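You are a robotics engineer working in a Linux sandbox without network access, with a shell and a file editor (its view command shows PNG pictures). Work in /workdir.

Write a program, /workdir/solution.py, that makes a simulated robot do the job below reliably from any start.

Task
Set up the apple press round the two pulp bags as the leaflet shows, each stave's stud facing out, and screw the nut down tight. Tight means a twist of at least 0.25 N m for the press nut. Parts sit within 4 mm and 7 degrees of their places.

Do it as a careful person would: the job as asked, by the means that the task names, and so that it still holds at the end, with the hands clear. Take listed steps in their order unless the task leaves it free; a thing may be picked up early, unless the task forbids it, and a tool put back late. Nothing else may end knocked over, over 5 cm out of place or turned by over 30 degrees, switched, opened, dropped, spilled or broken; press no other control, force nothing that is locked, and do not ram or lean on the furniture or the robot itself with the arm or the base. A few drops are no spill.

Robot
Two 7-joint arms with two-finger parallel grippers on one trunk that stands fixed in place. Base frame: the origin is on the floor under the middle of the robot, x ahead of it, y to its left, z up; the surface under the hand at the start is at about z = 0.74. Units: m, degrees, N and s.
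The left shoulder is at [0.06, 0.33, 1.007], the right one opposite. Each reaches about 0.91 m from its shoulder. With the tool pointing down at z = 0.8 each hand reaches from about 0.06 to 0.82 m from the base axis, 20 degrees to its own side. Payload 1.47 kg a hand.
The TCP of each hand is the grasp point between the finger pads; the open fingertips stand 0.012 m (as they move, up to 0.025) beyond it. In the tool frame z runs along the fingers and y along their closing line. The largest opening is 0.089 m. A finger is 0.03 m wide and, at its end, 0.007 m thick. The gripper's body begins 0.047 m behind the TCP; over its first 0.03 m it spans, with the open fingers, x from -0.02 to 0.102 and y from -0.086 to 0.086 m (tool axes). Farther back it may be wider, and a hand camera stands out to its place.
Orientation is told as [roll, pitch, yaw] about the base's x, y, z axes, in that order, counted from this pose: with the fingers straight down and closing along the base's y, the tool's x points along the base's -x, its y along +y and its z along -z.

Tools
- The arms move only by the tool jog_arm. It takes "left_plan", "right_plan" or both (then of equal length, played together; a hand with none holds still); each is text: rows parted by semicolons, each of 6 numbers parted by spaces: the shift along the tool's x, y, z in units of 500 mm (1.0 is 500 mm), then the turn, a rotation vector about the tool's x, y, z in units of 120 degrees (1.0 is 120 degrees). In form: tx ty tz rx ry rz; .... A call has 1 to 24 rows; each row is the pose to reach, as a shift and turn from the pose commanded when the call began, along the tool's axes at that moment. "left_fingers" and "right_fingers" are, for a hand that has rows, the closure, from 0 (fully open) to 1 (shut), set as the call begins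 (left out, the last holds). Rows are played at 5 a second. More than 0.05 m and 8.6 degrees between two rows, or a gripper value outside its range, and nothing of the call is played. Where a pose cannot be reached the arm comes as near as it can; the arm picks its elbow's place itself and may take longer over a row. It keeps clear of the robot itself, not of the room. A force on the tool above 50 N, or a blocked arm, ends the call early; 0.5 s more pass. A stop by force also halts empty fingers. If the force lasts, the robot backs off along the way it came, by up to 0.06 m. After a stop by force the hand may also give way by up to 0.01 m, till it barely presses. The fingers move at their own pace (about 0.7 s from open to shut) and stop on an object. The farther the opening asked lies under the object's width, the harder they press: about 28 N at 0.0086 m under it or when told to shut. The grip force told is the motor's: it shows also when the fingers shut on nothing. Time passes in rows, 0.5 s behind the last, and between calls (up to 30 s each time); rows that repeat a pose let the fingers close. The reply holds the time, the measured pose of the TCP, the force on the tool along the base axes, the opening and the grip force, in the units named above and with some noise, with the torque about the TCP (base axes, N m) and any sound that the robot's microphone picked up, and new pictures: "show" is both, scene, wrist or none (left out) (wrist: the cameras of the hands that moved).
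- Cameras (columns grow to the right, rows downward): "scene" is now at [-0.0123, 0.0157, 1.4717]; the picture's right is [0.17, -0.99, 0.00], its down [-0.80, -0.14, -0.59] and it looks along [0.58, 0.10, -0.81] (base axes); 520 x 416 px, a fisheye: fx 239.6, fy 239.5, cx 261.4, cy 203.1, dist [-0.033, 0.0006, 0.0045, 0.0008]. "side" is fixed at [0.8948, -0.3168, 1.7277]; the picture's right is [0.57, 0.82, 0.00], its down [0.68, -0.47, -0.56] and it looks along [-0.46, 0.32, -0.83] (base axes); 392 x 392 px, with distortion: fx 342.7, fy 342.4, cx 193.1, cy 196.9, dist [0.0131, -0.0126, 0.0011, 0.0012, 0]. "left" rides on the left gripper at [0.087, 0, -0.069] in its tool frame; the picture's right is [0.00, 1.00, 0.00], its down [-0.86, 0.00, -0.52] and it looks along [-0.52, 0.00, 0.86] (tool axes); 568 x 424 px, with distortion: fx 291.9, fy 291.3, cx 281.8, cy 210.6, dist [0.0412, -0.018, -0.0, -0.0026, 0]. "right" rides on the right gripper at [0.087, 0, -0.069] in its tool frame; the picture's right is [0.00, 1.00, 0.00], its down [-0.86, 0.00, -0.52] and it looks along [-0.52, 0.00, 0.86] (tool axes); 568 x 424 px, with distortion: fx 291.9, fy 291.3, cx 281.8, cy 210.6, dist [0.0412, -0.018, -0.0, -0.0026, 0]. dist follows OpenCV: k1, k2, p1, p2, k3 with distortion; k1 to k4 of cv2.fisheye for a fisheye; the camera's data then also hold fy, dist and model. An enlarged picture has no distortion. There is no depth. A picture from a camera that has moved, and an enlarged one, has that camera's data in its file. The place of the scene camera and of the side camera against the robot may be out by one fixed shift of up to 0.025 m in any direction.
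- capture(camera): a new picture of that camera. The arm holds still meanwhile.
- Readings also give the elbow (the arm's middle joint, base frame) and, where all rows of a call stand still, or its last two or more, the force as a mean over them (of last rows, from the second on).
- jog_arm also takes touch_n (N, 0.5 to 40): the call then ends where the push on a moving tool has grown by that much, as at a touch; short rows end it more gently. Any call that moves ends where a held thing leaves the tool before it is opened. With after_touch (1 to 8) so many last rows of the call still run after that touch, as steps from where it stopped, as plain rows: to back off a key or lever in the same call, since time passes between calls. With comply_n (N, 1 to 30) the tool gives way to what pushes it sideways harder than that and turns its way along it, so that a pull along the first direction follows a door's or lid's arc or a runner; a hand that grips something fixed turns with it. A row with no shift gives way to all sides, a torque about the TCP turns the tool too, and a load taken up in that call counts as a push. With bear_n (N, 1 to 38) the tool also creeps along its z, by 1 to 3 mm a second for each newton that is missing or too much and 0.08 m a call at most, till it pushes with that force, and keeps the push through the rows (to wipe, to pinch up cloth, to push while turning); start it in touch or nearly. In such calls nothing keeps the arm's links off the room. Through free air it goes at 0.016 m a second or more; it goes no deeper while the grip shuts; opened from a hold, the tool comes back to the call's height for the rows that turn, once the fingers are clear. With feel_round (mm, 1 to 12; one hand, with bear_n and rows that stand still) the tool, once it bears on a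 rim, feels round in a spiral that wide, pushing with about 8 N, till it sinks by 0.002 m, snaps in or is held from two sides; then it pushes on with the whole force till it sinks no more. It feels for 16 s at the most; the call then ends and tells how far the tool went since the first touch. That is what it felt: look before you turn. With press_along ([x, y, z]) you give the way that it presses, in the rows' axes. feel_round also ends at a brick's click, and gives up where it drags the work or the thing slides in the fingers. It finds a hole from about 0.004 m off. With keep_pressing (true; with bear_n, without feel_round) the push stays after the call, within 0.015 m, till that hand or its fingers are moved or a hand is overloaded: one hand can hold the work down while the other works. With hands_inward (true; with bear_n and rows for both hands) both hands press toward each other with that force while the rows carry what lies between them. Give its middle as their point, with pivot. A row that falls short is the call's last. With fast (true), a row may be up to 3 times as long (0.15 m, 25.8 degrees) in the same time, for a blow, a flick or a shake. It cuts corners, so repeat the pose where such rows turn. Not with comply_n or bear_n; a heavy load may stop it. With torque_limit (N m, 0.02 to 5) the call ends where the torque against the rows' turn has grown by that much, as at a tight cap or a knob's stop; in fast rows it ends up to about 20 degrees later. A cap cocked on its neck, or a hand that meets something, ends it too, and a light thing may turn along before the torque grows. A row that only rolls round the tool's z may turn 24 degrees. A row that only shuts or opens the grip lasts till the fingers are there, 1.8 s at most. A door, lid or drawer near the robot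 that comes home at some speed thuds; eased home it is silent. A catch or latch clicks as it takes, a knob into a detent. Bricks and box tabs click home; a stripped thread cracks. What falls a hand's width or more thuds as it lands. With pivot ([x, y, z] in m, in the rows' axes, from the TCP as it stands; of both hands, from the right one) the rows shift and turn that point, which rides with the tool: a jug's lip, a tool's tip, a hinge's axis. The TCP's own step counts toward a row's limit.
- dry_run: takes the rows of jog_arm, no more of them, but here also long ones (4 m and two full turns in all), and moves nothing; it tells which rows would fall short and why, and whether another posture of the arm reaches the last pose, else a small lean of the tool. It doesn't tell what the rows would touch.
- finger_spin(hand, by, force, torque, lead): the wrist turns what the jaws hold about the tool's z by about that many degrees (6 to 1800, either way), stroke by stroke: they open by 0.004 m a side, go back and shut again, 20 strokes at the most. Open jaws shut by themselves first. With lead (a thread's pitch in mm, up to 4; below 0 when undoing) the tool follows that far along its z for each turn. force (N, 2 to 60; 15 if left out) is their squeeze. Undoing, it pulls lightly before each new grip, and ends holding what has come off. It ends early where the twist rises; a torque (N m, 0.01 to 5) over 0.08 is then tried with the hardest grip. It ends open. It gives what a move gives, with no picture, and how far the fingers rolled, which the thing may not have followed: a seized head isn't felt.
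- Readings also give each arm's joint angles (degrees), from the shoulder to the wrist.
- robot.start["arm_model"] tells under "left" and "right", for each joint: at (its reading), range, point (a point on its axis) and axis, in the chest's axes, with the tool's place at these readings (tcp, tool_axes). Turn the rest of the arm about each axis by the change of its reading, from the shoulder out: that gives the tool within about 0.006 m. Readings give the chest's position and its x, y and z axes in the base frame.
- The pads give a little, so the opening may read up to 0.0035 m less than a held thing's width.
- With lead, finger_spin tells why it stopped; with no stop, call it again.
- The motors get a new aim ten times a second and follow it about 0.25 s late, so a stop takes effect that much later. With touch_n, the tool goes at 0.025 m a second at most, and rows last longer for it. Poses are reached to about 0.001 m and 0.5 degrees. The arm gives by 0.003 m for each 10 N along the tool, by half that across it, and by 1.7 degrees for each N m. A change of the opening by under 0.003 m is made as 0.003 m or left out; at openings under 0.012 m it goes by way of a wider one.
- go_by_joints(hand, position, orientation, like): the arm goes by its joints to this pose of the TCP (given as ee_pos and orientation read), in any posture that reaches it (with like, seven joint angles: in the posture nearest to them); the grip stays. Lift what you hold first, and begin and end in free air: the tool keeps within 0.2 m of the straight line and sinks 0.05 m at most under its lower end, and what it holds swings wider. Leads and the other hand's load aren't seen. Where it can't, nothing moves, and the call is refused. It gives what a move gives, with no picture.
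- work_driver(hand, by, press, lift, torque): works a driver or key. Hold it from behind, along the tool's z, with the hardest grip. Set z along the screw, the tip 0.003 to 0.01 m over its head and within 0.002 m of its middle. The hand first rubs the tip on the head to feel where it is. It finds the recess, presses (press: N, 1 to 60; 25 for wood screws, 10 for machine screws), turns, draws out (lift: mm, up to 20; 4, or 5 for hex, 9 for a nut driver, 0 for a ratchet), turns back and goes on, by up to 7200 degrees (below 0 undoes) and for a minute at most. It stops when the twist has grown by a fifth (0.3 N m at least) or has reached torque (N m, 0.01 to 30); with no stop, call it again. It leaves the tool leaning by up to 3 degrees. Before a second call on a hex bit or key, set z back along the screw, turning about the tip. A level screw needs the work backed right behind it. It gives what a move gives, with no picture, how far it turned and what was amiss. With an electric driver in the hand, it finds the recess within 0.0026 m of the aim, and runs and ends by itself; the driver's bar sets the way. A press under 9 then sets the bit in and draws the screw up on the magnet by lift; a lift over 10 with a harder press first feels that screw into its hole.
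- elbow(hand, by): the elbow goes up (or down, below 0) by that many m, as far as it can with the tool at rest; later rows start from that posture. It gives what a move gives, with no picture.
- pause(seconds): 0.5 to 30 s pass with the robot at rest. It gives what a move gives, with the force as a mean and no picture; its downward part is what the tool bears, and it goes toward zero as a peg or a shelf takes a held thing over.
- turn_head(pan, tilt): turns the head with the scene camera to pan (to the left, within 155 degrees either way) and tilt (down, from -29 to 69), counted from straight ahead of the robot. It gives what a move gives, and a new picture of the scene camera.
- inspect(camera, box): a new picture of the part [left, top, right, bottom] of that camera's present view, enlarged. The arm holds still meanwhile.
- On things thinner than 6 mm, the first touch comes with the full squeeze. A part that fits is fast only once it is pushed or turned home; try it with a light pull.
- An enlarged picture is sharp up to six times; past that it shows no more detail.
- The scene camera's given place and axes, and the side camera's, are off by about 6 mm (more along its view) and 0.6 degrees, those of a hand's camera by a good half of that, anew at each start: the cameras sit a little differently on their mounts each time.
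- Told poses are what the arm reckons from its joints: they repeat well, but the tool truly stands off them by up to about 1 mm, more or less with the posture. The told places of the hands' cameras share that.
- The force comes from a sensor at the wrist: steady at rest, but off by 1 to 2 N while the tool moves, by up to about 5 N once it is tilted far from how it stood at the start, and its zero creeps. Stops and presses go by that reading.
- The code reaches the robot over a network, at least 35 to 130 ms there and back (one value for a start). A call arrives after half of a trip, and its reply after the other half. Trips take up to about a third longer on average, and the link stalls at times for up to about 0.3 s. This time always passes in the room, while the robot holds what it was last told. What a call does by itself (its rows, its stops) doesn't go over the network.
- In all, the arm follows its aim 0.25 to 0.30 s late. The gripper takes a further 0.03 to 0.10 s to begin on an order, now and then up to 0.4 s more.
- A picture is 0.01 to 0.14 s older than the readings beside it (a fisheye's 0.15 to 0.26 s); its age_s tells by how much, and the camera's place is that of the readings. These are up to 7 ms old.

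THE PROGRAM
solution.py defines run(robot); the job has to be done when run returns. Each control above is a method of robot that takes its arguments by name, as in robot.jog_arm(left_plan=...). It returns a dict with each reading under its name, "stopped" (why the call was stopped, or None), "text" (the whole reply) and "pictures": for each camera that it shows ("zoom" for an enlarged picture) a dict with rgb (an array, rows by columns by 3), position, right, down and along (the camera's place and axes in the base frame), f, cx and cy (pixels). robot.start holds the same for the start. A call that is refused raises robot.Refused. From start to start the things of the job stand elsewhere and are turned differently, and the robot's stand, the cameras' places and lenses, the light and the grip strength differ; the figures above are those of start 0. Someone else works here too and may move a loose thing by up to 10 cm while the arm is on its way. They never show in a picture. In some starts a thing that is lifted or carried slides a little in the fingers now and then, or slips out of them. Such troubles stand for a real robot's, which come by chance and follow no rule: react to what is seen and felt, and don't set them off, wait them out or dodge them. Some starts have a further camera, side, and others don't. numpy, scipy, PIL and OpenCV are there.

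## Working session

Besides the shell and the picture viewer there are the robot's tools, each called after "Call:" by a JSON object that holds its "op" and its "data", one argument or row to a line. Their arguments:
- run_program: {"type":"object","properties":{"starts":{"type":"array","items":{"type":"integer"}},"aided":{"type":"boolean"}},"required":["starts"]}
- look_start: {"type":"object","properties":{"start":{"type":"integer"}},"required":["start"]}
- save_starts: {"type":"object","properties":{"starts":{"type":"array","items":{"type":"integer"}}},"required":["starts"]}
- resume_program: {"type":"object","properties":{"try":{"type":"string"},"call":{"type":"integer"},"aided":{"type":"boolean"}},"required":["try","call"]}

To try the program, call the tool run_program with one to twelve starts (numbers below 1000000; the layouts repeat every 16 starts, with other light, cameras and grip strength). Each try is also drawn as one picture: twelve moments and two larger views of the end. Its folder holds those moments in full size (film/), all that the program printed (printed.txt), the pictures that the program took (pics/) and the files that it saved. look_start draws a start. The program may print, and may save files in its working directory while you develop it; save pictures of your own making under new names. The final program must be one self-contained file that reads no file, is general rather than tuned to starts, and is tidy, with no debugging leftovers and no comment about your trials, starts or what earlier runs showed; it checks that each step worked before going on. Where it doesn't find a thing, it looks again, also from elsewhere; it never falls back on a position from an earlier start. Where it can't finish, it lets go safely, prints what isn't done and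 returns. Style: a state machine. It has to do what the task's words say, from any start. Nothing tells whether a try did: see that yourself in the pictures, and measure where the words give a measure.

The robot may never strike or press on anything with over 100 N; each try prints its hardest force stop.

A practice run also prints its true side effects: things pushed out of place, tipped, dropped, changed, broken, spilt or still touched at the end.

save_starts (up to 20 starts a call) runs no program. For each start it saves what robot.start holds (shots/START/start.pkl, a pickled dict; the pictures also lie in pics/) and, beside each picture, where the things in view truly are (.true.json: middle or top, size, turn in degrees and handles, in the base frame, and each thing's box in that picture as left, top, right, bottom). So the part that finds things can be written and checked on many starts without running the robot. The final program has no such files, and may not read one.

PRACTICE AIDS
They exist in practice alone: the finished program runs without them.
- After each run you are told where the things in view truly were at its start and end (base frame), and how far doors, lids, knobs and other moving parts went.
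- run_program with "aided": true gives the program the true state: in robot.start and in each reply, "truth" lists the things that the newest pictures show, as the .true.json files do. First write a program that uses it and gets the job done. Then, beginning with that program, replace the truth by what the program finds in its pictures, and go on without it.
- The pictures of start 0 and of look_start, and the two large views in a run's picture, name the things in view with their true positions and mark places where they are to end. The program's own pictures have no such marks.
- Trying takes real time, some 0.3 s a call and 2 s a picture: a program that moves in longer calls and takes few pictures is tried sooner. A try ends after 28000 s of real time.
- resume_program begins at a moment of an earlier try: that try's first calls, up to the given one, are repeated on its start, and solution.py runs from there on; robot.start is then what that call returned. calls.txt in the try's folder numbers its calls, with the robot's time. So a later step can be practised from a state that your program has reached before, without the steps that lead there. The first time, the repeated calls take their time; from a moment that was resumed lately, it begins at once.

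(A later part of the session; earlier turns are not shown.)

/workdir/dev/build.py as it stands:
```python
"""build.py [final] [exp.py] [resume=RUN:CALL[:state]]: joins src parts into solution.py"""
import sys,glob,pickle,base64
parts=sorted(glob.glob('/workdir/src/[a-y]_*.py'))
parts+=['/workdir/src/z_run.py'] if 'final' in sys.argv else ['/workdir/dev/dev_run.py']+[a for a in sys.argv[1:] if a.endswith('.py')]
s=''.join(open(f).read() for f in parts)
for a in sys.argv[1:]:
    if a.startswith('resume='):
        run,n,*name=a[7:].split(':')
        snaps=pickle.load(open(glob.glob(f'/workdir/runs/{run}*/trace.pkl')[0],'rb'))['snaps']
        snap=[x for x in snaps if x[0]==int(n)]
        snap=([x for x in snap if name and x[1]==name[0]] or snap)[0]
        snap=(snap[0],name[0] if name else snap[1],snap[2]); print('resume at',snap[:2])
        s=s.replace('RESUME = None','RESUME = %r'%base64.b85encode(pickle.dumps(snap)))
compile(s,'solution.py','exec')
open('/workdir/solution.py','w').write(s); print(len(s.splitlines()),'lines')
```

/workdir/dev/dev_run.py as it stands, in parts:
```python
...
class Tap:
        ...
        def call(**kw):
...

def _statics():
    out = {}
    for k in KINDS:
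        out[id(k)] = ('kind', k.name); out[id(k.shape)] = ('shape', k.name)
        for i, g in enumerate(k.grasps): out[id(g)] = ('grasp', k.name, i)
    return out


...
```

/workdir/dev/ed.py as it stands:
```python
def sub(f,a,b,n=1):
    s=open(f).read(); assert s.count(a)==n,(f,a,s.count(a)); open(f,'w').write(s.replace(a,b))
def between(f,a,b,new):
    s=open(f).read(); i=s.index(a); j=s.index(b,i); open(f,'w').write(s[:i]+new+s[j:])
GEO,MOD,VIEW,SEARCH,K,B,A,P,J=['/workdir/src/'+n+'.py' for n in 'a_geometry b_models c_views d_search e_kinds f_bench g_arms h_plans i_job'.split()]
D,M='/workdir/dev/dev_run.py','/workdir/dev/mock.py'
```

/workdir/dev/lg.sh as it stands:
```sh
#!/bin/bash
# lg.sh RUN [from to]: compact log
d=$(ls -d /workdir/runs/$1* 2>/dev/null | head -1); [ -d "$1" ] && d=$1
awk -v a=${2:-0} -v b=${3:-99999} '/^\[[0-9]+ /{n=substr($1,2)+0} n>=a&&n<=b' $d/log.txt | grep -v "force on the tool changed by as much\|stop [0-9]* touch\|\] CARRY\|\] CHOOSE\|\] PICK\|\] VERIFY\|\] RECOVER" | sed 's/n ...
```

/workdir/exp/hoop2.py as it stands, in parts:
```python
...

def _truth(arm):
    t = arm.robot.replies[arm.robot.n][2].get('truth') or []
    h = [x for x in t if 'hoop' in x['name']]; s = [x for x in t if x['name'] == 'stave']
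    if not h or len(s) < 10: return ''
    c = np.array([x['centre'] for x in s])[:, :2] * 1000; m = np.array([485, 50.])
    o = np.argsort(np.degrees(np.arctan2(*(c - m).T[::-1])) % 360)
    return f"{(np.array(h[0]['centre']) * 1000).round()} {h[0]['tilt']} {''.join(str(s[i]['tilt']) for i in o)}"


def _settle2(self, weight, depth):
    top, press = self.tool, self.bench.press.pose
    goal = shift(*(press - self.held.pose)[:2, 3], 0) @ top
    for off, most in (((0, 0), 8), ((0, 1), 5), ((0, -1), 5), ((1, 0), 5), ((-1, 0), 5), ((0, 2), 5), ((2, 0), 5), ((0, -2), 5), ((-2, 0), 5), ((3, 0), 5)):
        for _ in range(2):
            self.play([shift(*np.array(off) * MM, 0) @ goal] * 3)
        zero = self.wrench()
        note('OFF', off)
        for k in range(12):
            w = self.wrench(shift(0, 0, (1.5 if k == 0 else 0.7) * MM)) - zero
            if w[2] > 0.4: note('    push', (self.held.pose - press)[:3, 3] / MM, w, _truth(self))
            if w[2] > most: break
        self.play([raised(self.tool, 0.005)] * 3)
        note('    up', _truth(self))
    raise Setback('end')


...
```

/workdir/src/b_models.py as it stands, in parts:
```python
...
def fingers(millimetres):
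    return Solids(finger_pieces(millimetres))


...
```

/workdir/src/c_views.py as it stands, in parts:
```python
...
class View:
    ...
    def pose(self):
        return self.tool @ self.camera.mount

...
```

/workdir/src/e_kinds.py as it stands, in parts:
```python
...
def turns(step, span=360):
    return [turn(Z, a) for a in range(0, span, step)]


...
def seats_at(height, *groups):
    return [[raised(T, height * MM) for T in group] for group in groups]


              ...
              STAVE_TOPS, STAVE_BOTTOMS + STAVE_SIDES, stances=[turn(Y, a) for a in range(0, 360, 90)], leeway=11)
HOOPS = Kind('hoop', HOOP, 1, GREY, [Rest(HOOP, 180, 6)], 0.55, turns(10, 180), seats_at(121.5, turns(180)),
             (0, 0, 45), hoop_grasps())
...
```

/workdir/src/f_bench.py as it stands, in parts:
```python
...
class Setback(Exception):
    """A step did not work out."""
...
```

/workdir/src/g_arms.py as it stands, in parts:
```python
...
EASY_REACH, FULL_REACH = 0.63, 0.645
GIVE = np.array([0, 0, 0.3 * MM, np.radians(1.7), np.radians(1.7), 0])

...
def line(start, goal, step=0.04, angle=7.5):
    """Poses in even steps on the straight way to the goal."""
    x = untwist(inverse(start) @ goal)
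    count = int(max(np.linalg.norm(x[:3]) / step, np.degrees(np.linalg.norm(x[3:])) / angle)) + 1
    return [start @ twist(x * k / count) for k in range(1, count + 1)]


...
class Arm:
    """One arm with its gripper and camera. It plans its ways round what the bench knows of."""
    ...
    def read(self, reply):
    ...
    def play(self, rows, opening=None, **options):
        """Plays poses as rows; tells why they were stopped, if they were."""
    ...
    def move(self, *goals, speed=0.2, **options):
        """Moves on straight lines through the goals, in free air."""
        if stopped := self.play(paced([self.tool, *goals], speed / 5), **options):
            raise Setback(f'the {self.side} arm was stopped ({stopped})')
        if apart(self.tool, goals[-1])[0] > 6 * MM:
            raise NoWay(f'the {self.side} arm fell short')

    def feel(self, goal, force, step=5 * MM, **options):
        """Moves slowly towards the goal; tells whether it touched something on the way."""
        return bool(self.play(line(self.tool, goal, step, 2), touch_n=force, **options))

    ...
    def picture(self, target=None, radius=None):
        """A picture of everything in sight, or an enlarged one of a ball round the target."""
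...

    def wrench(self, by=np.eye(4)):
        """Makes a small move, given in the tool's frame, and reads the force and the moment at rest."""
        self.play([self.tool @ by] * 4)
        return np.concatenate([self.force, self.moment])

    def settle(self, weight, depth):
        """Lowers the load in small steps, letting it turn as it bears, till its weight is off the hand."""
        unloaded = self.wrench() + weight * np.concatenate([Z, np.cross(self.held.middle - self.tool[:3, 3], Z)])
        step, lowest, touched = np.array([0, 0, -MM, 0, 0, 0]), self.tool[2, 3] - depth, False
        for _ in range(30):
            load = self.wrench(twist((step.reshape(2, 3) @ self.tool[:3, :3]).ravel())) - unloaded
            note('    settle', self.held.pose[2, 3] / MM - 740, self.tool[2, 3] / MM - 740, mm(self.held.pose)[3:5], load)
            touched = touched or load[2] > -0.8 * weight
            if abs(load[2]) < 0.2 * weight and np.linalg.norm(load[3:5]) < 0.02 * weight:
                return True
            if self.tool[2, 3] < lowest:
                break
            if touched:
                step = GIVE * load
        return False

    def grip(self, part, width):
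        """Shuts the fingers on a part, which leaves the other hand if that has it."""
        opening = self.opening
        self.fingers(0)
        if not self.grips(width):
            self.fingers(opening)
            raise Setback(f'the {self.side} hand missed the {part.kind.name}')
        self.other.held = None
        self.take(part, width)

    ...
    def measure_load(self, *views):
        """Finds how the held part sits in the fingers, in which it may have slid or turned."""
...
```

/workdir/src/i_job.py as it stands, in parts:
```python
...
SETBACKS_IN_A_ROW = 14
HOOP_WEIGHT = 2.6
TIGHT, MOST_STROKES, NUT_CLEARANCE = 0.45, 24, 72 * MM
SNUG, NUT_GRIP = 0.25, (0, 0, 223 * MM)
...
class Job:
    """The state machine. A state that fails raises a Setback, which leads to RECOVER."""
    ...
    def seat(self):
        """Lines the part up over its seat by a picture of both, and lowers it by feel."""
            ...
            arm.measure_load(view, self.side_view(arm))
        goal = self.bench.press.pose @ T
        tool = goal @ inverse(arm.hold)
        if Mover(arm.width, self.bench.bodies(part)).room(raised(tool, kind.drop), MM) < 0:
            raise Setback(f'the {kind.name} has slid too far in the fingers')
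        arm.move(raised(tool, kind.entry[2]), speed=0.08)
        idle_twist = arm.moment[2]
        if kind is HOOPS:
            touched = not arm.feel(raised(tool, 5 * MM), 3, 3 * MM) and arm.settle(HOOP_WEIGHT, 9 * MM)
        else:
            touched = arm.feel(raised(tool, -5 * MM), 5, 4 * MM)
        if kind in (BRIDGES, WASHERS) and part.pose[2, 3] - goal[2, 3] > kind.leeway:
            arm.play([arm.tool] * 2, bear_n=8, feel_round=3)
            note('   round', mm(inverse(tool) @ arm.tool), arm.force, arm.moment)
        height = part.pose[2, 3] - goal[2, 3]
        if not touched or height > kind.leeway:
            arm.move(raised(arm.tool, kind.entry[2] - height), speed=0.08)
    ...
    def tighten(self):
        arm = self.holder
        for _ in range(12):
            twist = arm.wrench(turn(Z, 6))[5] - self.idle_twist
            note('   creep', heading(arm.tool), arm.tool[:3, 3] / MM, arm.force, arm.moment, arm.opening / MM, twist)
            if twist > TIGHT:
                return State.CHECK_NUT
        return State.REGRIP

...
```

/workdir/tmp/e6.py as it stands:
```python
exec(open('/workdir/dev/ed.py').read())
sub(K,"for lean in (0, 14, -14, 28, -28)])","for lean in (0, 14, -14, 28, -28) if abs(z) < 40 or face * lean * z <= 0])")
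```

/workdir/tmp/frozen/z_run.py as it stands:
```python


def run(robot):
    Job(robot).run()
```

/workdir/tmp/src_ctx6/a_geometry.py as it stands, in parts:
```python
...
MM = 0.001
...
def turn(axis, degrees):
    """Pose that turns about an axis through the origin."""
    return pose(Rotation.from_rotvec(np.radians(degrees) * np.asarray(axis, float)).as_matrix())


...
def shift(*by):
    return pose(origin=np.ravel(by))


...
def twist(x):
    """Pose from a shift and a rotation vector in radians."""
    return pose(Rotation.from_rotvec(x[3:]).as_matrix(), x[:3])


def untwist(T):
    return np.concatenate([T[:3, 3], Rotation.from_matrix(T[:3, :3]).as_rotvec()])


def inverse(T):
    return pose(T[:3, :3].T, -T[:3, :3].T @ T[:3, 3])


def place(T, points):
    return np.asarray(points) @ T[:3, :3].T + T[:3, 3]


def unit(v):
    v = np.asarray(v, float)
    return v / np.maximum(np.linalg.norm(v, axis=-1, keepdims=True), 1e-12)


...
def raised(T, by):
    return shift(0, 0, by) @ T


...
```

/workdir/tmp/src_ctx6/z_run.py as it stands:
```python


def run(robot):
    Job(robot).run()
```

Call:
{"op": "resume_program", "data": {
  "try": "014_start0",
  "call": 386,
  "aided": true
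}}

```text
start 0: the program ran to its end; ended at 937 s after 144 calls; force stops 0; side effects: press hoop is still touched; picture: runs/024_start0/film.png
truly, at the start (base frame, m): pulp bag middle [0.353, 0.3, 0.784], turned 92.0 degrees; half plate middle [0.303, 0.46, 0.761], turned -116.0 degrees; pulp bag middle [0.356, 0.218, 0.784], turned -88.0 degrees; half plate middle [0.607, -0.177, 0.761], turned 3.0 degrees; stave middle [0.501, 0.514, 0.746], turned 130.0 degrees; stave middle [0.471, 0.278, 0.746], turned -21.0 degrees; stave middle [0.389, 0.399, 0.746], turned 171.0 degrees; stave middle [0.332, 0.376, 0.75], turned -13.0 degrees; stave middle [0.629, 0.168, 0.746], turned 159.0 degrees; stave middle [0.597, -0.288, 0.746], turned 174.0 degrees; stave middle [0.437, -0.445, 0.746], turned 49.0 degrees; stave middle [0.382, -0.443, 0.746], turned 45.0 degrees; stave middle [0.442, -0.191, 0.759], turned 76.0 degrees; stave middle [0.426, -0.374, 0.748], turned 80.0 degrees; press hoop middle [0.397, -0.186, 0.748], turned 85.0 degrees; bridge block middle [0.269, 0.107, 0.752], turned -85.0 degrees
truly, at the end (base frame, m): pulp bag middle [0.487, 0.079, 0.816], turned 91.0 degrees; half plate middle [0.303, 0.46, 0.761], turned -116.0 degrees; pulp bag middle [0.486, 0.019, 0.816], turned -90.0 degrees; half plate middle [0.607, -0.177, 0.761], turned 3.0 degrees; stave middle [0.485, 0.114, 0.832], turned 180.0 degrees; stave middle [0.547, 0.07, 0.832], turned 108.0 degrees; stave middle [0.447, -0.003, 0.832], turned -36.0 degrees; stave middle [0.485, -0.015, 0.832], turned 0.0 degrees; stave middle [0.424, 0.07, 0.832], turned -108.0 degrees; stave middle [0.523, 0.102, 0.832], turned 144.0 degrees; stave middle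 [0.547, 0.031, 0.832], turned 72.0 degrees; stave middle [0.523, -0.002, 0.832], turned 36.0 degrees; stave middle [0.424, 0.03, 0.832], turned -72.0 degrees; stave middle [0.447, 0.102, 0.832], turned -144.0 degrees; press hoop middle [0.487, 0.049, 0.871], turned 90.0 degrees; bridge block middle [0.269, 0.107, 0.752], turned -85.0 degrees
SEAT: end
```

```bash
cd /workdir; W=170 dev/lg.sh 024 | tail -100
```

```text
[386 t=727,1] LOOK Pick l hoop at [397 -186 748] tip [0 91 26] z [-0. 0. -1.] o0.027 way 2
 refit hoop True q 0.884 c 0.62 n 164 [-0.1 -0.1 -0.1 0. -0. -0.3]
 ease [-0.5 -0.3 -0.1 0. -0.1 -0.3] [0.2 0.3 0.4]
 grip 17.9 [-0.1 0.7 0.8] [-0.3 0.7 0.5]
[393 t=738,2] SEAT Placing l hoop at [398 -187 868] tip [485 141 888] z [0. 0. -1.] o0.028 seat 0
 load hoop q 0.919 n 141 [0.1 -0. 0.3 -0.1 -0.4 -0.1]
 press press base q 0.761 n 94 [-0.1 -0.3 0.1 -0. 0. 0. ]
 press press base q 0.853 n 279 [0.3 -0.7 0.1 -0. 0. 0. ]
 load hoop q 0.928 n 422 [0.6 -0.2 0. 0.1 0.3 0.2]
 feel False [-0. -0.8 -0.3 0. 0.4 -0.3] [-0.2 0.4 -2.2] [0.19 -0.01 -0.01]
OFF (0, 0)
 push [0.23 0.6 123.54] [-0.3 0.2 0.5 -0.06 0.01 0. ] [485. 50. 870.] 0 0000000000
 push [0.23 0.6 123.54] [-0.3 0.3 0.5 -0.07 0.01 0. ] [485. 50. 870.] 0 0000000000
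 push [0.08 0.51 123.46] [-0.2 0.2 2.1 -0.14 0.06 -0.01] [485. 50. 870.] 0 0000000000
 push [0.08 0.42 123.48] [0. 0.2 4.3 -0.26 0.07 -0.01] [485. 50. 870.] 1 0000000000
 push [0.08 0.38 123.64] [-0.1 0.2 4.7 -0.29 0.06 -0.01] [485. 50. 870.] 1 0000000000
 push [0.28 0.19 123.56] [-0.4 0.5 6.3 -0.4 0.07 -0.01] [485. 50. 870.] 1 0001000000
 push [0.58 0.09 123.46] [-0.4 0.6 6.6 -0.42 0.09 -0.01] [485. 50. 870.] 1 0011000000
 push [1.33 -0.09 123.38] [-0.2 0.8 7.6 -0.49 0.11 0. ] [486. 50. 870.] 1 1011000000
 push [1.34 -0.29 123.18] [0. 1.1 7.8 -0.49 0.09 -0.01] [486. 50. 870.] 1 1012000000
 up [485. 50. 870.] 0 1000000000
OFF (0, 1)
 push [0.13 1.19 123.02] [-0.1 -0.4 0.7 0.01 -0.09 0. ] [485. 51. 870.] 0 0000000000
 push [-0.05 0.96 123.32] [-0.2 0.4 1.7 -0.13 -0.18 0.03] [485. 51. 870.] 1 0000000000
 push [-0.15 0.96 123.32] [0. 0.2 1.7 -0.09 -0.16 0.03] [485. 51. 870.] 1 0000000000
 push [0.24 1.17 122.94] [0.2 0.3 3.1 -0.22 -0.24 0.02] [485. 51. 870.] 1 0000000000
 push [-0.46 0.83 122.8 ] [0.2 0.2 4.1 -0.29 -0.25 0.03] [484. 51. 870.] 1 0100000000
 push [-0.17 0.89 122.66] [0.2 0.5 4.8 -0.36 -0.2 0.02] [485. 51. 870.] 1 0101000000
 push [0.03 0.7 122.28] [0. 0.6 6. -0.45 -0.13 -0.01] [485. 51. 870.] 2 0111100000
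 up [484. 51. 871.] 1 0000000000
OFF (0, -1)
 push [0.1 -0.21 123.31] [-0.2 0.2 2.1 -0.05 0.04 -0.01] [485. 50. 870.] 0 0000000000
 push [-0. -0.21 123.31] [-0.1 0.1 2.3 -0.03 0.04 -0.01] [485. 50. 870.] 0 0000000000
 push [0.5 -1.16 123.37] [-0.2 1. 5.3 -0.14 0.08 -0.02] [485. 49. 871.] 1 0000000000
 up [485. 49. 873.] 0 0000000000
OFF (1, 0)
 push [1.34 0.6 123.33] [-0.3 -0.2 2.1 0. 0.07 -0.01] [486. 50. 870.] 0 0000000000
 push [1.18 0.54 122.97] [-0.3 0.5 5.3 -0.17 0.23 -0.02] [486. 50. 870.] 0 0000000000
 up [486. 50. 873.] 0 0000000000
OFF (-1, 0)
 push [-1.03 0.64 123.38] [-0.3 0.3 1. -0.08 -0.12 0. ] [484. 50. 870.] 0 0000000000
 push [-0.78 -0.1 123.34] [-0.4 0.9 2.1 -0.13 -0.14 0.01] [484. 50. 870.] 0 0000000000
 push [-0.47 0.06 123.1 ] [-0.5 1. 4.1 -0.15 -0.22 0.02] [484. 50. 870.] 0 0000000000
 push [-0.43 0.06 123.2 ] [-0.3 0.8 4.7 -0.16 -0.24 0.02] [484. 50. 870.] 1 0000100000
 push [0.02 0.11 122.86] [-0.4 1.1 6. -0.2 -0.28 0.02] [485. 50. 869.] 1 0111111000
 up [484. 50. 872.] 0 0000000000
OFF (0, 2)
 push [0.13 1.25 124.1 ] [-0.5 0.1 0.6 -0.1 -0.02 0. ] [485. 51. 870.] 0 0000000000
 push [0.03 1.35 124.1 ] [-0.4 0.1 0.6 -0.1 -0.01 0.01] [485. 51. 870.] 0 0000000000
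 push [-0.12 1.31 123.76] [-0.3 0. 1.4 -0.16 0.07 0. ] [485. 51. 870.] 0 0000000000
 push [-0.22 1.08 123.44] [-0.3 -0.2 3.2 -0.31 0.09 -0.03] [485. 51. 870.] 1 0000000000
 push [-0.22 1.18 123.34] [-0.4 -0.2 3.2 -0.32 0.07 -0.02] [485. 51. 870.] 1 0000010000
 push [-0.17 0.99 123.36] [-0.4 0.2 4.5 -0.42 0.01 -0.02] [485. 51. 870.] 1 0000010000
 push [0.42 0.85 123.12] [-0.5 0.6 5.2 -0.46 -0.04 -0.03] [485. 51. 870.] 1 0000110000
 up [485. 52. 872.] 0 0000000000
OFF (2, 0)
 push [2.33 -0.35 123.7 ] [-0.2 0.4 1.8 -0.11 0.07 0. ] [487. 50. 870.] 0 0000000000
 push [2.33 -0.25 123.7 ] [-0.2 0.3 2.6 -0.11 0.07 0. ] [487. 50. 870.] 0 0000000000
 push [2.18 -0.09 123.76] [-0.2 0.5 5.1 -0.15 0.09 -0.01] [487. 50. 870.] 0 0000000000
 up [487. 50. 873.] 0 0000000000
OFF (0, -2)
 push [-0.27 -1.5 123.64] [0. -0.4 1.9 -0.02 0.11 -0.01] [485. 48. 870.] 0 0000000000
 push [-0.27 -1.5 123.64] [0. -0.4 1.9 -0.02 0.12 -0.01] [485. 48. 870.] 0 0000000000
 push [-0.07 -1.75 123.6 ] [-0.2 0.2 5.4 -0.09 0.13 -0.02] [485. 48. 870.] 0 0000000000
 up [485. 48. 873.] 0 0000000000
OFF (-2, 0)
 push [-1.62 0.15 123.7 ] [0.6 0.3 1.5 -0.07 -0.02 0. ] [483. 50. 870.] 0 0000000000
 push [-2.13 -0. 123.44] [0.6 0. 2.4 -0.18 -0.03 0.01] [483. 50. 870.] 0 0000000001
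 push [-1.73 0.11 123.36] [0.3 0.3 4.5 -0.25 -0.14 -0.01] [483. 50. 870.] 0 0000000000
 push [-1.59 0.21 123.26] [0.3 0.3 5.3 -0.25 -0.16 0. ] [483. 50. 870.] 1 0000000000
 up [482. 50. 871.] 0 1000000001
OFF (3, 0)
 push [2.87 -0.46 123.88] [0. 0.2 1.1 -0.23 0.09 -0.01] [487. 49. 870.] 0 0000100000
 push [2.52 -0.3 123.53] [-0.1 0.1 1.6 -0.26 0.12 0. ] [487. 49. 870.] 0 0000100000
 push [2.42 -0.4 123.43] [0. 0.2 2.2 -0.3 0.15 -0.01] [487. 49. 870.] 0 0000000000
 push [2.38 -0.3 123.23] [0.1 0.4 4.9 -0.29 0.19 -0.01] [487. 49. 870.] 0 0000000000
 push [2.52 -0.4 123.23] [-0.3 0.7 6.8 -0.28 0.21 -0.03] [487. 49. 870.] 0 0000000000
 up [487. 49. 871.] 1 0000000000
 SETBACK end
END 530 937.2 2.825
```

```bash
cd /workdir; python3 - <<'E'
s=open('exp/hoop2.py').read()
i=s.index('def _settle2')
s=s[:i]+'''_settle = Arm.settle
MODE = 'gentle'


def _settle2(self, weight, depth):
    global note
    top, press, part, width = self.tool, self.bench.press.pose, self.held, self.width
    rng = np.random.default_rng(1)
    for k in range(16):
        off = rng.uniform(-1.3, 1.3, 2)
        goal = shift(*(press - part.pose)[:2, 3] + off * MM, 0) @ self.tool
        self.play([goal] * 3)
        keep, note = note, lambda *a: None
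        done = _settle(self, weight, depth)
        note = keep
        note('REL', k, done, (part.pose - press)[:3, 3] / MM, _truth(self))
        self.held = None
        for opening in (14.5, 18.5, 28) if MODE == 'gentle' else (28,):
            self.fingers(opening * MM)
            note('     ', opening, self.opening / MM, self.robot.replies[self.robot.n][2]['left_gripper_force'], self.tool[:3, 3] / MM, self.force, _truth(self))
        t = [x for x in self.robot.replies[self.robot.n][2]['truth'] if 'hoop' in x['name']][0]
        if t['centre'][2] < 0.86: break
        part.pose = shift(*(np.array(t['centre']) - part.pose[:3, 3])[:2] * 0.5, 0) @ part.pose
        self.grip(part, width)
        self.play([raised(self.tool, 0.004)] * 3)
    raise Setback('end')


Job.look, Arm.settle = _look2, _settle2
STOP_AFTER = lambda job, name: name == 'recover'
'''
open('exp/hoop3.py','w').write(s)
E
python3 dev/build.py exp/hoop3.py resume=014_start0:386
```

```text
resume at (386, 'choose')
2381 lines
```

Call:
{"op": "resume_program", "data": {
  "try": "014_start0",
  "call": 386,
  "aided": true
}}

```text
start 0: the program ran to its end; ended at 787 s after 40 calls; force stops 0; side effects: none; picture: runs/025_start0/film.png
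truly, at the start (base frame, m): pulp bag middle [0.353, 0.3, 0.784], turned 92.0 degrees; half plate middle [0.303, 0.46, 0.761], turned -116.0 degrees; pulp bag middle [0.356, 0.218, 0.784], turned -88.0 degrees; half plate middle [0.607, -0.177, 0.761], turned 3.0 degrees; stave middle [0.501, 0.514, 0.746], turned 130.0 degrees; stave middle [0.471, 0.278, 0.746], turned -21.0 degrees; stave middle [0.389, 0.399, 0.746], turned 171.0 degrees; stave middle [0.332, 0.376, 0.75], turned -13.0 degrees; stave middle [0.629, 0.168, 0.746], turned 159.0 degrees; stave middle [0.597, -0.288, 0.746], turned 174.0 degrees; stave middle [0.437, -0.445, 0.746], turned 49.0 degrees; stave middle [0.382, -0.443, 0.746], turned 45.0 degrees; stave middle [0.442, -0.191, 0.759], turned 76.0 degrees; stave middle [0.426, -0.374, 0.748], turned 80.0 degrees; press hoop middle [0.397, -0.186, 0.748], turned 85.0 degrees; bridge block middle [0.269, 0.107, 0.752], turned -85.0 degrees
truly, at the end (base frame, m): pulp bag middle [0.487, 0.079, 0.816], turned 91.0 degrees; half plate middle [0.303, 0.46, 0.761], turned -116.0 degrees; pulp bag middle [0.486, 0.02, 0.816], turned -89.0 degrees; half plate middle [0.607, -0.177, 0.761], turned 3.0 degrees; stave middle [0.486, 0.111, 0.832], turned 180.0 degrees; stave middle [0.547, 0.071, 0.832], turned 109.0 degrees; stave middle [0.446, -0.003, 0.832], turned -36.0 degrees; stave middle [0.484, -0.015, 0.832], turned 0.0 degrees; stave middle [0.427, 0.069, 0.832], turned -108.0 degrees; stave middle [0.521, 0.099, 0.832], turned 144.0 degrees; stave middle [0.547, 0.029, 0.832], turned 72.0 degrees; stave middle [0.524, -0.002, 0.832], turned 36.0 degrees; stave middle [0.427, 0.031, 0.832], turned -72.0 degrees; stave middle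 [0.449, 0.099, 0.832], turned -144.0 degrees; press hoop middle [0.484, 0.048, 0.801], turned 89.0 degrees; bridge block middle [0.269, 0.107, 0.752], turned -85.0 degrees
SEAT: end
```

```bash
cd /workdir; W=170 dev/lg.sh 025 | tail -n +10 | grep -v " grip"
```

```text
 feel False [-0.1 -0.1 0.3 0.3 0. 0.2] [0. 0.2 -2.1] [0.22 0.04 0. ]
REL 0 True [-0.58 1.43 123.23] [484. 51. 870.] 0 0000000000
 14.5 17.9 11.8 [484.9 142.5 889.2] [-0.2 0.4 0.2] [484. 51. 870.] 0 0000000000
 18.5 18.7 0.0 [484.8 142.4 888.2] [-0.2 0.3 0.7] [485. 51. 870.] 0 0000000000
 28 27.7 0.0 [484.8 142.3 888.2] [-0.2 0.4 0.7] [485. 51. 870.] 0 0000000000
REL 1 True [-0.61 1.52 123.59] [484. 52. 870.] 0 0000000000
 14.5 17.9 11.3 [484.3 142.4 889.1] [0.1 0.1 -0.3] [484. 51. 870.] 0 0000000000
 18.5 18.7 0.1 [484.4 142.3 889.2] [0. 0.4 0.4] [484. 48. 801.] 0 0555550000
 28 27.7 0.1 [484.4 142.3 889.2] [-0.1 0.4 0.5] [484. 48. 801.] 0 0555550000
 SETBACK end
END 426 786.9 2.5
```

```bash
cd /workdir; cat > tmp/e.py <<'E'
exec(open('dev/ed.py').read())
between(A,'    def settle(','    def grip(','''    def nudge(self, step):
        """Makes a small move, given as a shift and a turn along the base's axes."""
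        return self.wrench(twist((np.reshape(step, (2, 3)) @ self.tool[:3, :3]).ravel()))

    def settle(self, seat, weight):
        """Lowers the load in small steps on to the very middle of its seat, till its weight is off the hand.

        The load may turn as it bears. Where the arm's play has taken it off the middle, it is lifted again.
        """
        unloaded = self.wrench() + weight * np.concatenate([Z, np.cross(self.held.middle - self.tool[:3, 3], Z)])
        load, touched = -weight * np.eye(6)[2], False
        for allowed in np.linspace(0.4, 1.0, 120) * MM:
            off = untwist(self.held.pose @ inverse(seat)) * [0, 0, 0, 1, 1, 0]
            off[:3] = (self.held.pose - seat)[:3, 3]
            note('    settle', off[:3] / MM, np.degrees(off[3:5]), load, touched)
            if off[2] < -4 * MM:
                break
            if np.hypot(*off[:2]) > allowed * (1 + touched):
                step = -0.7 * off * [1, 1, 0, 1, 1, 0]
                step[2], touched = 2.5 * MM * (load[2] > -0.8 * weight), False
            elif abs(load[2]) < 0.2 * weight and np.linalg.norm(load[3:5]) < 0.02 * weight:
                return True
            elif touched := touched or load[2] > -0.8 * weight:
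                step = GIVE * load
            else:
                step = [*-0.3 * off[:2], -0.7 * MM, 0, 0, 0]
            load = self.nudge(step) - unloaded
        return False

''')
sub(J,"and arm.settle(HOOP_WEIGHT, 9 * MM)","and arm.settle(goal, HOOP_WEIGHT)")
sub(J,"not arm.feel(raised(tool, 5 * MM), 3, 3 * MM)","not arm.feel(raised(tool, 3.5 * MM), 3, 3 * MM)")
sub(K,"seats_at(121.5, turns(180))","seats_at(122.5, turns(180))")
s=open('exp/hoop3.py').read()
i=s.index('def _settle2')
s=s[:i]+'''def _settle2(self, seat, weight):
    global note
    part, width = self.held, self.width
    for k in range(12):
        n0 = self.robot.n
        keep = note
        if k > 1: note = lambda *a: None
        done = _settle(self, seat, weight)
        note = keep
        note('REL', k, done, self.robot.n - n0, (part.pose - seat)[:3, 3] / MM, _truth(self))
        self.held = None
        self.fingers(28 * MM)
        self.call('pause', seconds=3)
        note('     ', _truth(self))
        t = [x for x in self.robot.replies[self.robot.n][2]['truth'] if 'hoop' in x['name']][0]
        if t['centre'][2] < 0.86: break
        self.grip(part, width)
        self.move(raised(seat @ inverse(self.hold), 0.045), speed=0.05)
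        view = self.picture(part.middle - 0.02 * Z, 0.14)
        self.measure_load(view)
        self.feel(raised(seat @ inverse(self.hold), 3.5 * MM), 3, 3 * MM)
    raise Setback('end')


Job.look, Arm.settle = _look2, _settle2
STOP_AFTER = lambda job, name: name == 'recover'
'''
open('exp/hoop3.py','w').write(s)
E
python3 tmp/e.py; python3 dev/build.py exp/hoop3.py resume=014_start0:386
```

```text
resume at (386, 'choose')
2394 lines
```

Call:
{"op": "resume_program", "data": {
  "try": "014_start0",
  "call": 386,
  "aided": true
}}

```text
start 0: the program ran to its end; ended at 803 s after 47 calls; force stops 0; side effects: none; picture: runs/026_start0/film.png
truly, at the start (base frame, m): pulp bag middle [0.353, 0.3, 0.784], turned 92.0 degrees; half plate middle [0.303, 0.46, 0.761], turned -116.0 degrees; pulp bag middle [0.356, 0.218, 0.784], turned -88.0 degrees; half plate middle [0.607, -0.177, 0.761], turned 3.0 degrees; stave middle [0.501, 0.514, 0.746], turned 130.0 degrees; stave middle [0.471, 0.278, 0.746], turned -21.0 degrees; stave middle [0.389, 0.399, 0.746], turned 171.0 degrees; stave middle [0.332, 0.376, 0.75], turned -13.0 degrees; stave middle [0.629, 0.168, 0.746], turned 159.0 degrees; stave middle [0.597, -0.288, 0.746], turned 174.0 degrees; stave middle [0.437, -0.445, 0.746], turned 49.0 degrees; stave middle [0.382, -0.443, 0.746], turned 45.0 degrees; stave middle [0.442, -0.191, 0.759], turned 76.0 degrees; stave middle [0.426, -0.374, 0.748], turned 80.0 degrees; press hoop middle [0.397, -0.186, 0.748], turned 85.0 degrees; bridge block middle [0.269, 0.107, 0.752], turned -85.0 degrees
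truly, at the end (base frame, m): pulp bag middle [0.487, 0.079, 0.816], turned 90.0 degrees; half plate middle [0.303, 0.46, 0.761], turned -116.0 degrees; pulp bag middle [0.486, 0.019, 0.816], turned -90.0 degrees; half plate middle [0.607, -0.177, 0.761], turned 3.0 degrees; stave middle [0.486, 0.115, 0.832], turned -180.0 degrees; stave middle [0.543, 0.069, 0.832], turned 108.0 degrees; stave middle [0.447, -0.001, 0.832], turned -36.0 degrees; stave middle [0.484, -0.011, 0.832], turned 0.0 degrees; stave middle [0.428, 0.069, 0.832], turned -108.0 degrees; stave middle [0.522, 0.1, 0.832], turned 144.0 degrees; stave middle [0.543, 0.032, 0.832], turned 72.0 degrees; stave middle [0.521, 0.001, 0.832], turned 36.0 degrees; stave middle [0.424, 0.029, 0.832], turned -71.0 degrees; stave middle [0.446, 0.102, 0.832], turned -144.0 degrees; press hoop middle [0.485, 0.052, 0.801], turned 88.0 degrees; bridge block middle [0.269, 0.107, 0.752], turned -85.0 degrees
SEAT: end
```

```bash
cd /workdir; W=170 dev/lg.sh 026 | tail -n +6 | grep -v " grip\| feel" | head -120
```

```text
 load hoop q 0.92 n 141 [0.2 -0. 0.3 -0.2 -0.4 -0.1]
 press press base q 0.708 n 108 [0. -0.2 0. -0. -0. 0.1]
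 press press base q 0.859 n 279 [0.2 -0.1 -0.1 -0. -0. 0. ]
 load hoop q 0.909 n 416 [0. 0. -0.1 0.3 0.6 0.4]
 settle [0.18 0.04 3.16] [0.03 0.14] [-0. -0. -2.6 -0. -0. -0. ] False
 settle [0.08 0.04 2.26] [0.03 0.14] [0.1 -0.2 -2.7 0.26 0.01 0. ] False
 settle [0.28 -0.26 1.46] [0.03 0.14] [-0.4 -0.2 -2.6 0.27 -0.06 0. ] False
 settle [0.55 -0.26 1.46] [0.02 -0.06] [-0.3 -0.1 -0.8 0.08 0.13 -0.06] False
 settle [0.2 0.23 2.52] [0.42 -0.26] [-0.1 0.1 -2.5 0.21 -0.02 0. ] False
 settle [0.3 0.48 1.88] [0.32 -0.26] [-0.1 0.1 -2.3 0.19 -0. 0. ] False
 settle [0.32 -0.37 2.24] [0.22 0.14] [0. -0.1 -2.6 0.24 -0.01 0. ] False
 settle [0.07 -0.04 3.1 ] [-0.38 0.04] [0.2 -0.1 -2.8 0.25 0.03 -0.01] False
 settle [-0.03 -0.04 2.2 ] [-0.38 0.04] [0. -0.2 -2.5 0.25 -0. -0.01] False
 settle [0.07 -0.04 2.3 ] [-0.38 0.04] [0.1 0. -2.5 0.23 -0. -0.01] False
 settle [-0.13 0.06 1.3 ] [-0.38 0.04] [0.3 -0.4 -2.3 0.28 0.05 -0.01] False
 settle [0.02 -0.93 1.32] [-0.58 0.14] [-0.1 0.1 -0.6 0.17 0.11 -0.02] False
 settle [-0.49 0.83 1.74] [0.22 -0.06] [0.2 -0.2 -2.6 0.25 0.03 -0.01] False
 settle [-0.49 0.03 2.04] [0.22 -0.06] [0.4 0. -2.6 0.23 0.05 -0.01] False
 settle [-0.49 -0.07 2.04] [0.22 -0.06] [0.3 0.1 -2.6 0.22 0.04 -0.01] False
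 settle [0.8 -0.8 3.04] [-0.28 -0.26] [0.2 0. -2.5 0.24 0.02 0. ] False
 settle [-0.33 0.44 1.96] [0.02 0.24] [0.1 0. -2.4 0.24 -0. 0. ] False
 settle [-0.33 0.44 2.06] [0.02 0.24] [0. 0. -2.6 0.23 -0. -0.01] False
 settle [0.87 -0.46 2.06] [0.02 0.24] [0.1 -0.1 -2.5 0.24 0.01 0. ] False
 settle [0.05 -0.16 2.26] [0.02 -0.36] [0.1 0. -2.2 0.23 -0. -0.01] False
 settle [0. -0. 1.72] [-0.08 -0.26] [0. -0.2 -1.8 0.21 0.03 -0.01] False
 settle [0. -0. 1.72] [-0.08 -0.26] [0. -0.2 -1.7 0.21 0.02 -0.01] True
 settle [-0.04 -0.1 1.42] [-0.08 -0.16] [-0.2 -0.4 -0.4 0.01 0.08 -0.01] True
 settle [-0.09 -0. 1.42] [-0.08 -0.06] [0. -0.3 -0.4 -0. 0.09 0. ] True
 settle [-0.18 -0.16 1.36] [0.02 0.14] [-0.5 -0.6 0.2 -0.16 0.06 -0.01] True
 settle [-0.37 -0.26 1.06] [0.02 0.34] [-0.3 -0.3 -0.8 -0.04 0.04 -0.01] True
 settle [-0.37 -0.26 1.06] [0.02 0.34] [-0.2 -0.3 -0.7 -0.02 0.04 -0.01] True
 settle [-0.37 -0.26 1.06] [0.02 0.34] [-0.2 -0.2 -0.7 -0.04 0.05 -0.01] True
 settle [-0.37 -0.26 1.06] [0.02 0.34] [-0.2 -0.3 -0.8 -0.02 0.05 -0.01] True
 settle [-0.63 -0.15 0.78] [-0.17 0.34] [-0.3 -0.2 0.3 0.04 -0.01 0.01] True
REL 0 True 30 [-0.63 -0.15 0.78] [485. 49. 870.] 0 0000000000
 [485. 52. 801.] 0 4300501555
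 SETBACK end
END 433 802.5 2.732
```

```bash
cd /workdir; python3 - <<'E'
s=open('exp/hoop2.py').read()
i=s.index('def _settle2')
s=s[:i]+'''def _settle2(self, seat, weight):
    part = self.held
    centre = seat[:3, 3]
    for theta in (270, 90, 342):
        u = turn(Z, theta)[:3, 0]
        for off in (-1, 0, 1, 2, 3):
            T = shift(centre + off * MM * u + 6.5 * MM * Z) @ turn(np.cross(Z, u), 2.5) @ pose(seat[:3, :3])
            for _ in range(2):
                self.play([T @ inverse(self.hold)] * 3)
            zero = self.wrench()
            rim = inverse(pose(seat[:3, :3]))[:3, :3] @ u * 0.070
            note('OFF', theta, off)
            for k in range(11):
                w = self.nudge([0, 0, -(1.2 if k == 0 else 0.6) * MM, 0, 0, 0]) - zero
                at = (place(part.pose, rim) - centre) / MM
                if w[2] > 0.25 or at[2] < 1.2: note('    r %.1f z %.1f  Fr %.1f Fz %.1f' % (at @ u, at[2], w[:3] @ u, w[2]), _truth(self)[-10:])
                if w[2] > 3: break
            self.play([raised(self.tool, 0.006)] * 3)
            note('    up', _truth(self)[-10:])
    raise Setback('end')


Job.look, Arm.settle = _look2, _settle2
STOP_AFTER = lambda job, name: name == 'recover'
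'''
open('exp/hoop4.py','w').write(s)
E
python3 dev/build.py exp/hoop4.py resume=014_start0:386
```

```text
resume at (386, 'choose')
2388 lines
```

Call:
{"op": "resume_program", "data": {
  "try": "014_start0",
  "call": 386,
  "aided": true
}}

```text
start 0: the program ran to its end; ended at 1028 s after 208 calls; force stops 0; side effects: press hoop is still touched; picture: runs/027_start0/film.png
truly, at the start (base frame, m): pulp bag middle [0.353, 0.3, 0.784], turned 92.0 degrees; half plate middle [0.303, 0.46, 0.761], turned -116.0 degrees; pulp bag middle [0.356, 0.218, 0.784], turned -88.0 degrees; half plate middle [0.607, -0.177, 0.761], turned 3.0 degrees; stave middle [0.501, 0.514, 0.746], turned 130.0 degrees; stave middle [0.471, 0.278, 0.746], turned -21.0 degrees; stave middle [0.389, 0.399, 0.746], turned 171.0 degrees; stave middle [0.332, 0.376, 0.75], turned -13.0 degrees; stave middle [0.629, 0.168, 0.746], turned 159.0 degrees; stave middle [0.597, -0.288, 0.746], turned 174.0 degrees; stave middle [0.437, -0.445, 0.746], turned 49.0 degrees; stave middle [0.382, -0.443, 0.746], turned 45.0 degrees; stave middle [0.442, -0.191, 0.759], turned 76.0 degrees; stave middle [0.426, -0.374, 0.748], turned 80.0 degrees; press hoop middle [0.397, -0.186, 0.748], turned 85.0 degrees; bridge block middle [0.269, 0.107, 0.752], turned -85.0 degrees
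truly, at the end (base frame, m): pulp bag middle [0.487, 0.079, 0.816], turned 91.0 degrees; half plate middle [0.303, 0.46, 0.761], turned -116.0 degrees; pulp bag middle [0.486, 0.019, 0.816], turned -90.0 degrees; half plate middle [0.607, -0.177, 0.761], turned 3.0 degrees; stave middle [0.485, 0.115, 0.832], turned -180.0 degrees; stave middle [0.547, 0.07, 0.832], turned 108.0 degrees; stave middle [0.447, -0.003, 0.832], turned -36.0 degrees; stave middle [0.484, -0.015, 0.832], turned 0.0 degrees; stave middle [0.424, 0.07, 0.832], turned -109.0 degrees; stave middle [0.524, 0.102, 0.832], turned 144.0 degrees; stave middle [0.547, 0.03, 0.832], turned 72.0 degrees; stave middle [0.523, -0.002, 0.832], turned 36.0 degrees; stave middle [0.424, 0.03, 0.832], turned -72.0 degrees; stave middle [0.447, 0.102, 0.832], turned -144.0 degrees; press hoop middle [0.487, 0.049, 0.873], turned 90.0 degrees; bridge block middle [0.269, 0.107, 0.752], turned -85.0 degrees
SEAT: end
```

```bash
cd /workdir; W=170 dev/lg.sh 027 | tail -n +11 | tr '\n' '|' | sed 's/OFF/\nOFF/g; s/ r / /g; s/Fr //g; s/Fz //g; s/ z / /g; s/0000000000/-/g'
```

```text
OFF 270 -1| 68.9 1.0 0.2 0.6 -| 68.9 1.0 0.3 1.4 -| 69.1 1.0 0.2 1.7 -| 69.1 1.1 0.2 2.1 -| 69.1 0.9 0.3 3.1 -| up -|
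OFF 270 0| 69.6 1.1 0.2 0.4 -| 69.4 1.0 0.3 1.0 -| 69.5 1.2 0.2 1.4 -| 69.9 1.2 0.3 2.0 -| 70.2 1.2 0.2 2.2 -| 70.3 0.9 0.0 3.2 0000000100| up -|
OFF 270 1| 70.7 2.5 0.2 0.4 -| 70.3 0.6 -0.1 -0.3 -| 70.3 0.6 -0.1 -0.3 -| 71.3 0.4 -0.2 0.1 -| 71.3 0.1 -0.1 0.6 -| 71.4 0.4 -0.0 0.9 -| 71.4 0.2 -0.0 1.1 0000000010| 71.6 0.2 0.3 2.2 0000000010| 71.3 -0.3 0.3 2.5 0000000010| 71.3 -0.3 0.3 2.3 0000000010| up -|
OFF 270 2| 71.8 0.6 0.3 -0.1 0011000000| 71.8 0.7 0.3 0.0 0011000000| 71.4 -0.2 0.3 -0.2 0010000000| 72.0 -1.2 0.2 0.1 0111000000| 71.8 -2.1 0.3 0.1 0011001000| 71.9 -2.0 0.4 0.2 0011001000| 71.6 -2.9 0.6 0.4 0010001001| 71.5 -3.0 0.5 1.5 0010001011| up 0010000000|
OFF 270 3| 73.2 0.9 0.3 -0.1 0111100000| 73.0 0.2 0.2 -0.2 0111000000| 73.0 0.2 0.1 -0.1 0111000000| 72.7 -0.7 0.3 -0.1 0111000000| 72.5 -1.7 0.3 0.1 0111000000| 72.5 -1.7 0.3 0.0 0111000000| 72.7 -2.4 0.1 0.0 0111000001| 73.4 -2.8 -0.0 0.9 1121100001| up 1111000000|
OFF 90 -1| 69.2 0.7 -0.0 -0.1 -| 69.1 0.7 -0.1 -0.1 -| 69.2 0.6 -0.0 1.8 -| 68.1 0.6 0.5 5.1 -| up -|
OFF 90 0| 69.1 0.6 0.3 1.1 -| 69.2 0.5 0.5 2.4 -| 69.4 0.3 0.8 4.9 -| up -|
OFF 90 1| 70.8 0.4 0.1 -0.1 -| 70.6 -0.4 0.3 0.0 -| 70.6 -0.4 0.2 0.1 -| 70.7 -1.3 0.0 -0.1 0100000000| 70.7 -1.6 -0.1 0.9 0101000000| 70.7 -1.6 0.0 1.0 0101000000| 70.8 -1.9 0.0 1.9 0001100000| 70.7 -2.3 0.0 3.6 0111100000| up -|
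OFF 90 2| 71.4 2.2 0.2 0.3 0000001000| 71.4 2.2 0.1 0.4 0000001000| 71.2 0.5 -0.0 0.2 0000001000| 71.2 0.5 0.1 0.3 0000001000| 71.4 0.2 0.4 1.7 0000001000| 71.5 0.0 0.4 2.5 0000001100| 71.9 -0.3 0.5 4.8 0001001100| up 0000001000|
OFF 90 3| 73.1 2.0 0.3 0.3 0000001110| 73.1 2.1 0.3 0.4 0000001110| 72.7 1.2 0.3 0.3 0000001110| 73.1 0.3 0.2 0.3 0000001110| 73.1 0.4 0.3 0.3 0000001110| 72.2 -0.8 -0.0 0.3 1000001110| 72.5 -1.2 -0.2 0.5 1000001110| 72.5 -1.2 -0.3 0.6 1000001110| 72.4 -1.6 -0.2 1.5 1000001110| 72.2 -2.3 -0.1 2.2 1000101110| 72.2 -2.4 -0.2 2.2 1000101110| up 0000001110|
OFF 342 -1| 69.0 2.2 0.2 0.7 -| 69.0 2.2 0.1 2.0 -| 69.2 1.8 0.0 2.3 -| 69.6 1.3 0.0 3.4 -| up -|
OFF 342 0| 69.8 1.8 0.0 0.9 -| 70.4 1.7 0.2 1.4 0000000001| 70.5 1.7 0.2 1.8 0000000001| 70.6 1.6 0.2 2.0 0000000001| 70.4 1.7 0.5 3.2 0000000001| up -|
OFF 342 1| 70.4 0.8 -0.2 0.0 -| 71.3 0.5 -0.0 0.6 -| 71.3 0.4 0.1 0.7 -| 71.4 0.4 0.1 1.5 -| 71.2 0.4 0.0 3.1 -| up -|
OFF 342 2| 72.1 0.8 0.1 0.0 0000100000| 71.9 0.7 0.2 0.7 0000100000| 71.9 0.6 0.2 1.2 0000100000| 72.2 0.5 0.4 1.6 0000100000| 72.2 0.4 0.4 1.9 0000100000| 72.3 -0.2 0.1 3.1 0000100000| up 0000100000|
OFF 342 3| 72.4 0.1 0.2 0.4 0001110000| 72.7 -0.6 0.0 0.4 0001110000| 72.8 -1.6 -0.2 0.3 0001110100| 72.8 -1.5 -0.1 0.3 0001110100| 72.7 -1.7 0.1 1.4 0001110100| 72.8 -1.4 0.0 2.6 0001110100| 72.8 -1.5 0.1 2.7 0001110100| 72.7 -2.2 0.1 3.2 0101100000| up 0001100000| SETBACK end|END 594 1028.1 3.303|
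```

```bash
cd /workdir; cat > tmp/e.py <<'E'
exec(open('dev/ed.py').read())
between(A,'    def wrench(','    def grip(','''    def wrench(self, goal):
        """Makes a small move, and reads the force and the moment at rest."""
        self.play([goal] * 4)
        return np.concatenate([self.force, self.moment])

    def bear_down(self, hanging, force, point, give):
        """Lets the load sink and turn, as far as `give` allows, till it is borne with that force at a point."""
        wanted = hanging + force * np.concatenate([Z, np.cross(point - self.tool[:3, 3], Z)])
        for _ in range(7):
            step = give * (np.concatenate([self.force, self.moment]) - wanted)
            note('    bear', (self.held.pose[:3, 3] - point) / MM, np.concatenate([self.force, self.moment]) - hanging, _truth(self))
            if abs(step[2]) < 0.35 * MM and np.linalg.norm(step[3:]) < np.radians(0.17):
                return True
            self.wrench(self.tool @ twist((step.reshape(2, 3) @ self.tool[:3, :3]).ravel()))
        return False

    def hook_on(self, seat):
        """Sets the hoop on the studs; tells whether they bear it.

        The studs reach only just under the hoop, so each side is set down with the hoop's wall against its
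        staves: first the near side, whose staves then lean along with the hoop, and then the far side.
        """
        near, middle = unit((self.tool - seat)[:3, 3] * [1, 1, 0]), seat[:3, 3]
        tipped = shift(middle + 3 * MM * Z - HOOP_SWAY * near) @ turn(np.cross(Z, near), 1.2) @ pose(seat[:3, :3])
        hanging = self.wrench(tipped @ inverse(self.hold))
        for point, give, sway in ((middle + 0.07 * near, GIVE * [0, 0, 1, 0, 0, 0], HOOP_SWAY), (middle, GIVE, 0)):
            if not self.bear_down(hanging, 5.5, point, give) or self.held.pose[2, 3] < middle[2] - 3 * MM:
                return False
            aside = (middle + sway * near - self.held.pose[:3, 3]) @ near
            self.play(line(self.tool, shift(aside * near) @ self.tool, MM))
            self.wrench(self.tool)
        return True

''')
sub(A,"GIVE = np","HOOP_SWAY = 2.4 * MM\nGIVE = np")
sub(J,"HOOP_WEIGHT = 2.6\n","")
sub(J,"and arm.settle(goal, HOOP_WEIGHT)","and arm.hook_on(goal)")
sub(J,"arm.wrench(turn(Z, 6))","arm.wrench(arm.tool @ turn(Z, 6))")
sub(K,"seats_at(122.5, turns(180))","seats_at(123, turns(180))")
s=open('exp/hoop3.py').read()
s=s.replace('Arm.settle','Arm.hook_on').replace('self, seat, weight','self, seat')
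open('exp/hoop3.py','w').write(s)
t=open('exp/hoop2.py').read()
tr=t[t.index('def _truth'):t.index('def _settle2')].replace("m = np.array([485, 50.])","m = c.mean(0)")
sub(D,'def _statics():',tr+'def _statics():')
E
python3 tmp/e.py; python3 dev/build.py exp/hoop3.py resume=014_start0:386
```

```text
resume at (386, 'choose')
2402 lines
```

Call:
{"op": "resume_program", "data": {
  "try": "014_start0",
  "call": 386,
  "aided": true
}}

```text
start 0: the program ran to its end; ended at 777 s after 30 calls; force stops 0; side effects: none; picture: runs/028_start0/film.png
truly, at the start (base frame, m): pulp bag middle [0.353, 0.3, 0.784], turned 92.0 degrees; half plate middle [0.303, 0.46, 0.761], turned -116.0 degrees; pulp bag middle [0.356, 0.218, 0.784], turned -88.0 degrees; half plate middle [0.607, -0.177, 0.761], turned 3.0 degrees; stave middle [0.501, 0.514, 0.746], turned 130.0 degrees; stave middle [0.471, 0.278, 0.746], turned -21.0 degrees; stave middle [0.389, 0.399, 0.746], turned 171.0 degrees; stave middle [0.332, 0.376, 0.75], turned -13.0 degrees; stave middle [0.629, 0.168, 0.746], turned 159.0 degrees; stave middle [0.597, -0.288, 0.746], turned 174.0 degrees; stave middle [0.437, -0.445, 0.746], turned 49.0 degrees; stave middle [0.382, -0.443, 0.746], turned 45.0 degrees; stave middle [0.442, -0.191, 0.759], turned 76.0 degrees; stave middle [0.426, -0.374, 0.748], turned 80.0 degrees; press hoop middle [0.397, -0.186, 0.748], turned 85.0 degrees; bridge block middle [0.269, 0.107, 0.752], turned -85.0 degrees
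truly, at the end (base frame, m): pulp bag middle [0.487, 0.079, 0.816], turned 90.0 degrees; half plate middle [0.303, 0.46, 0.761], turned -116.0 degrees; pulp bag middle [0.485, 0.02, 0.816], turned -89.0 degrees; half plate middle [0.607, -0.177, 0.761], turned 3.0 degrees; stave middle [0.485, 0.115, 0.832], turned -179.0 degrees; stave middle [0.543, 0.069, 0.832], turned 108.0 degrees; stave middle [0.449, 0.001, 0.832], turned -36.0 degrees; stave middle [0.484, -0.011, 0.832], turned 0.0 degrees; stave middle [0.425, 0.07, 0.832], turned -108.0 degrees; stave middle [0.521, 0.099, 0.832], turned 144.0 degrees; stave middle [0.543, 0.032, 0.832], turned 72.0 degrees; stave middle [0.524, -0.003, 0.832], turned 36.0 degrees; stave middle [0.427, 0.031, 0.832], turned -72.0 degrees; stave middle [0.448, 0.102, 0.832], turned -143.0 degrees; press hoop middle [0.487, 0.05, 0.801], turned 91.0 degrees; bridge block middle [0.269, 0.107, 0.752], turned -85.0 degrees
SEAT: the left hand missed the hoop
```

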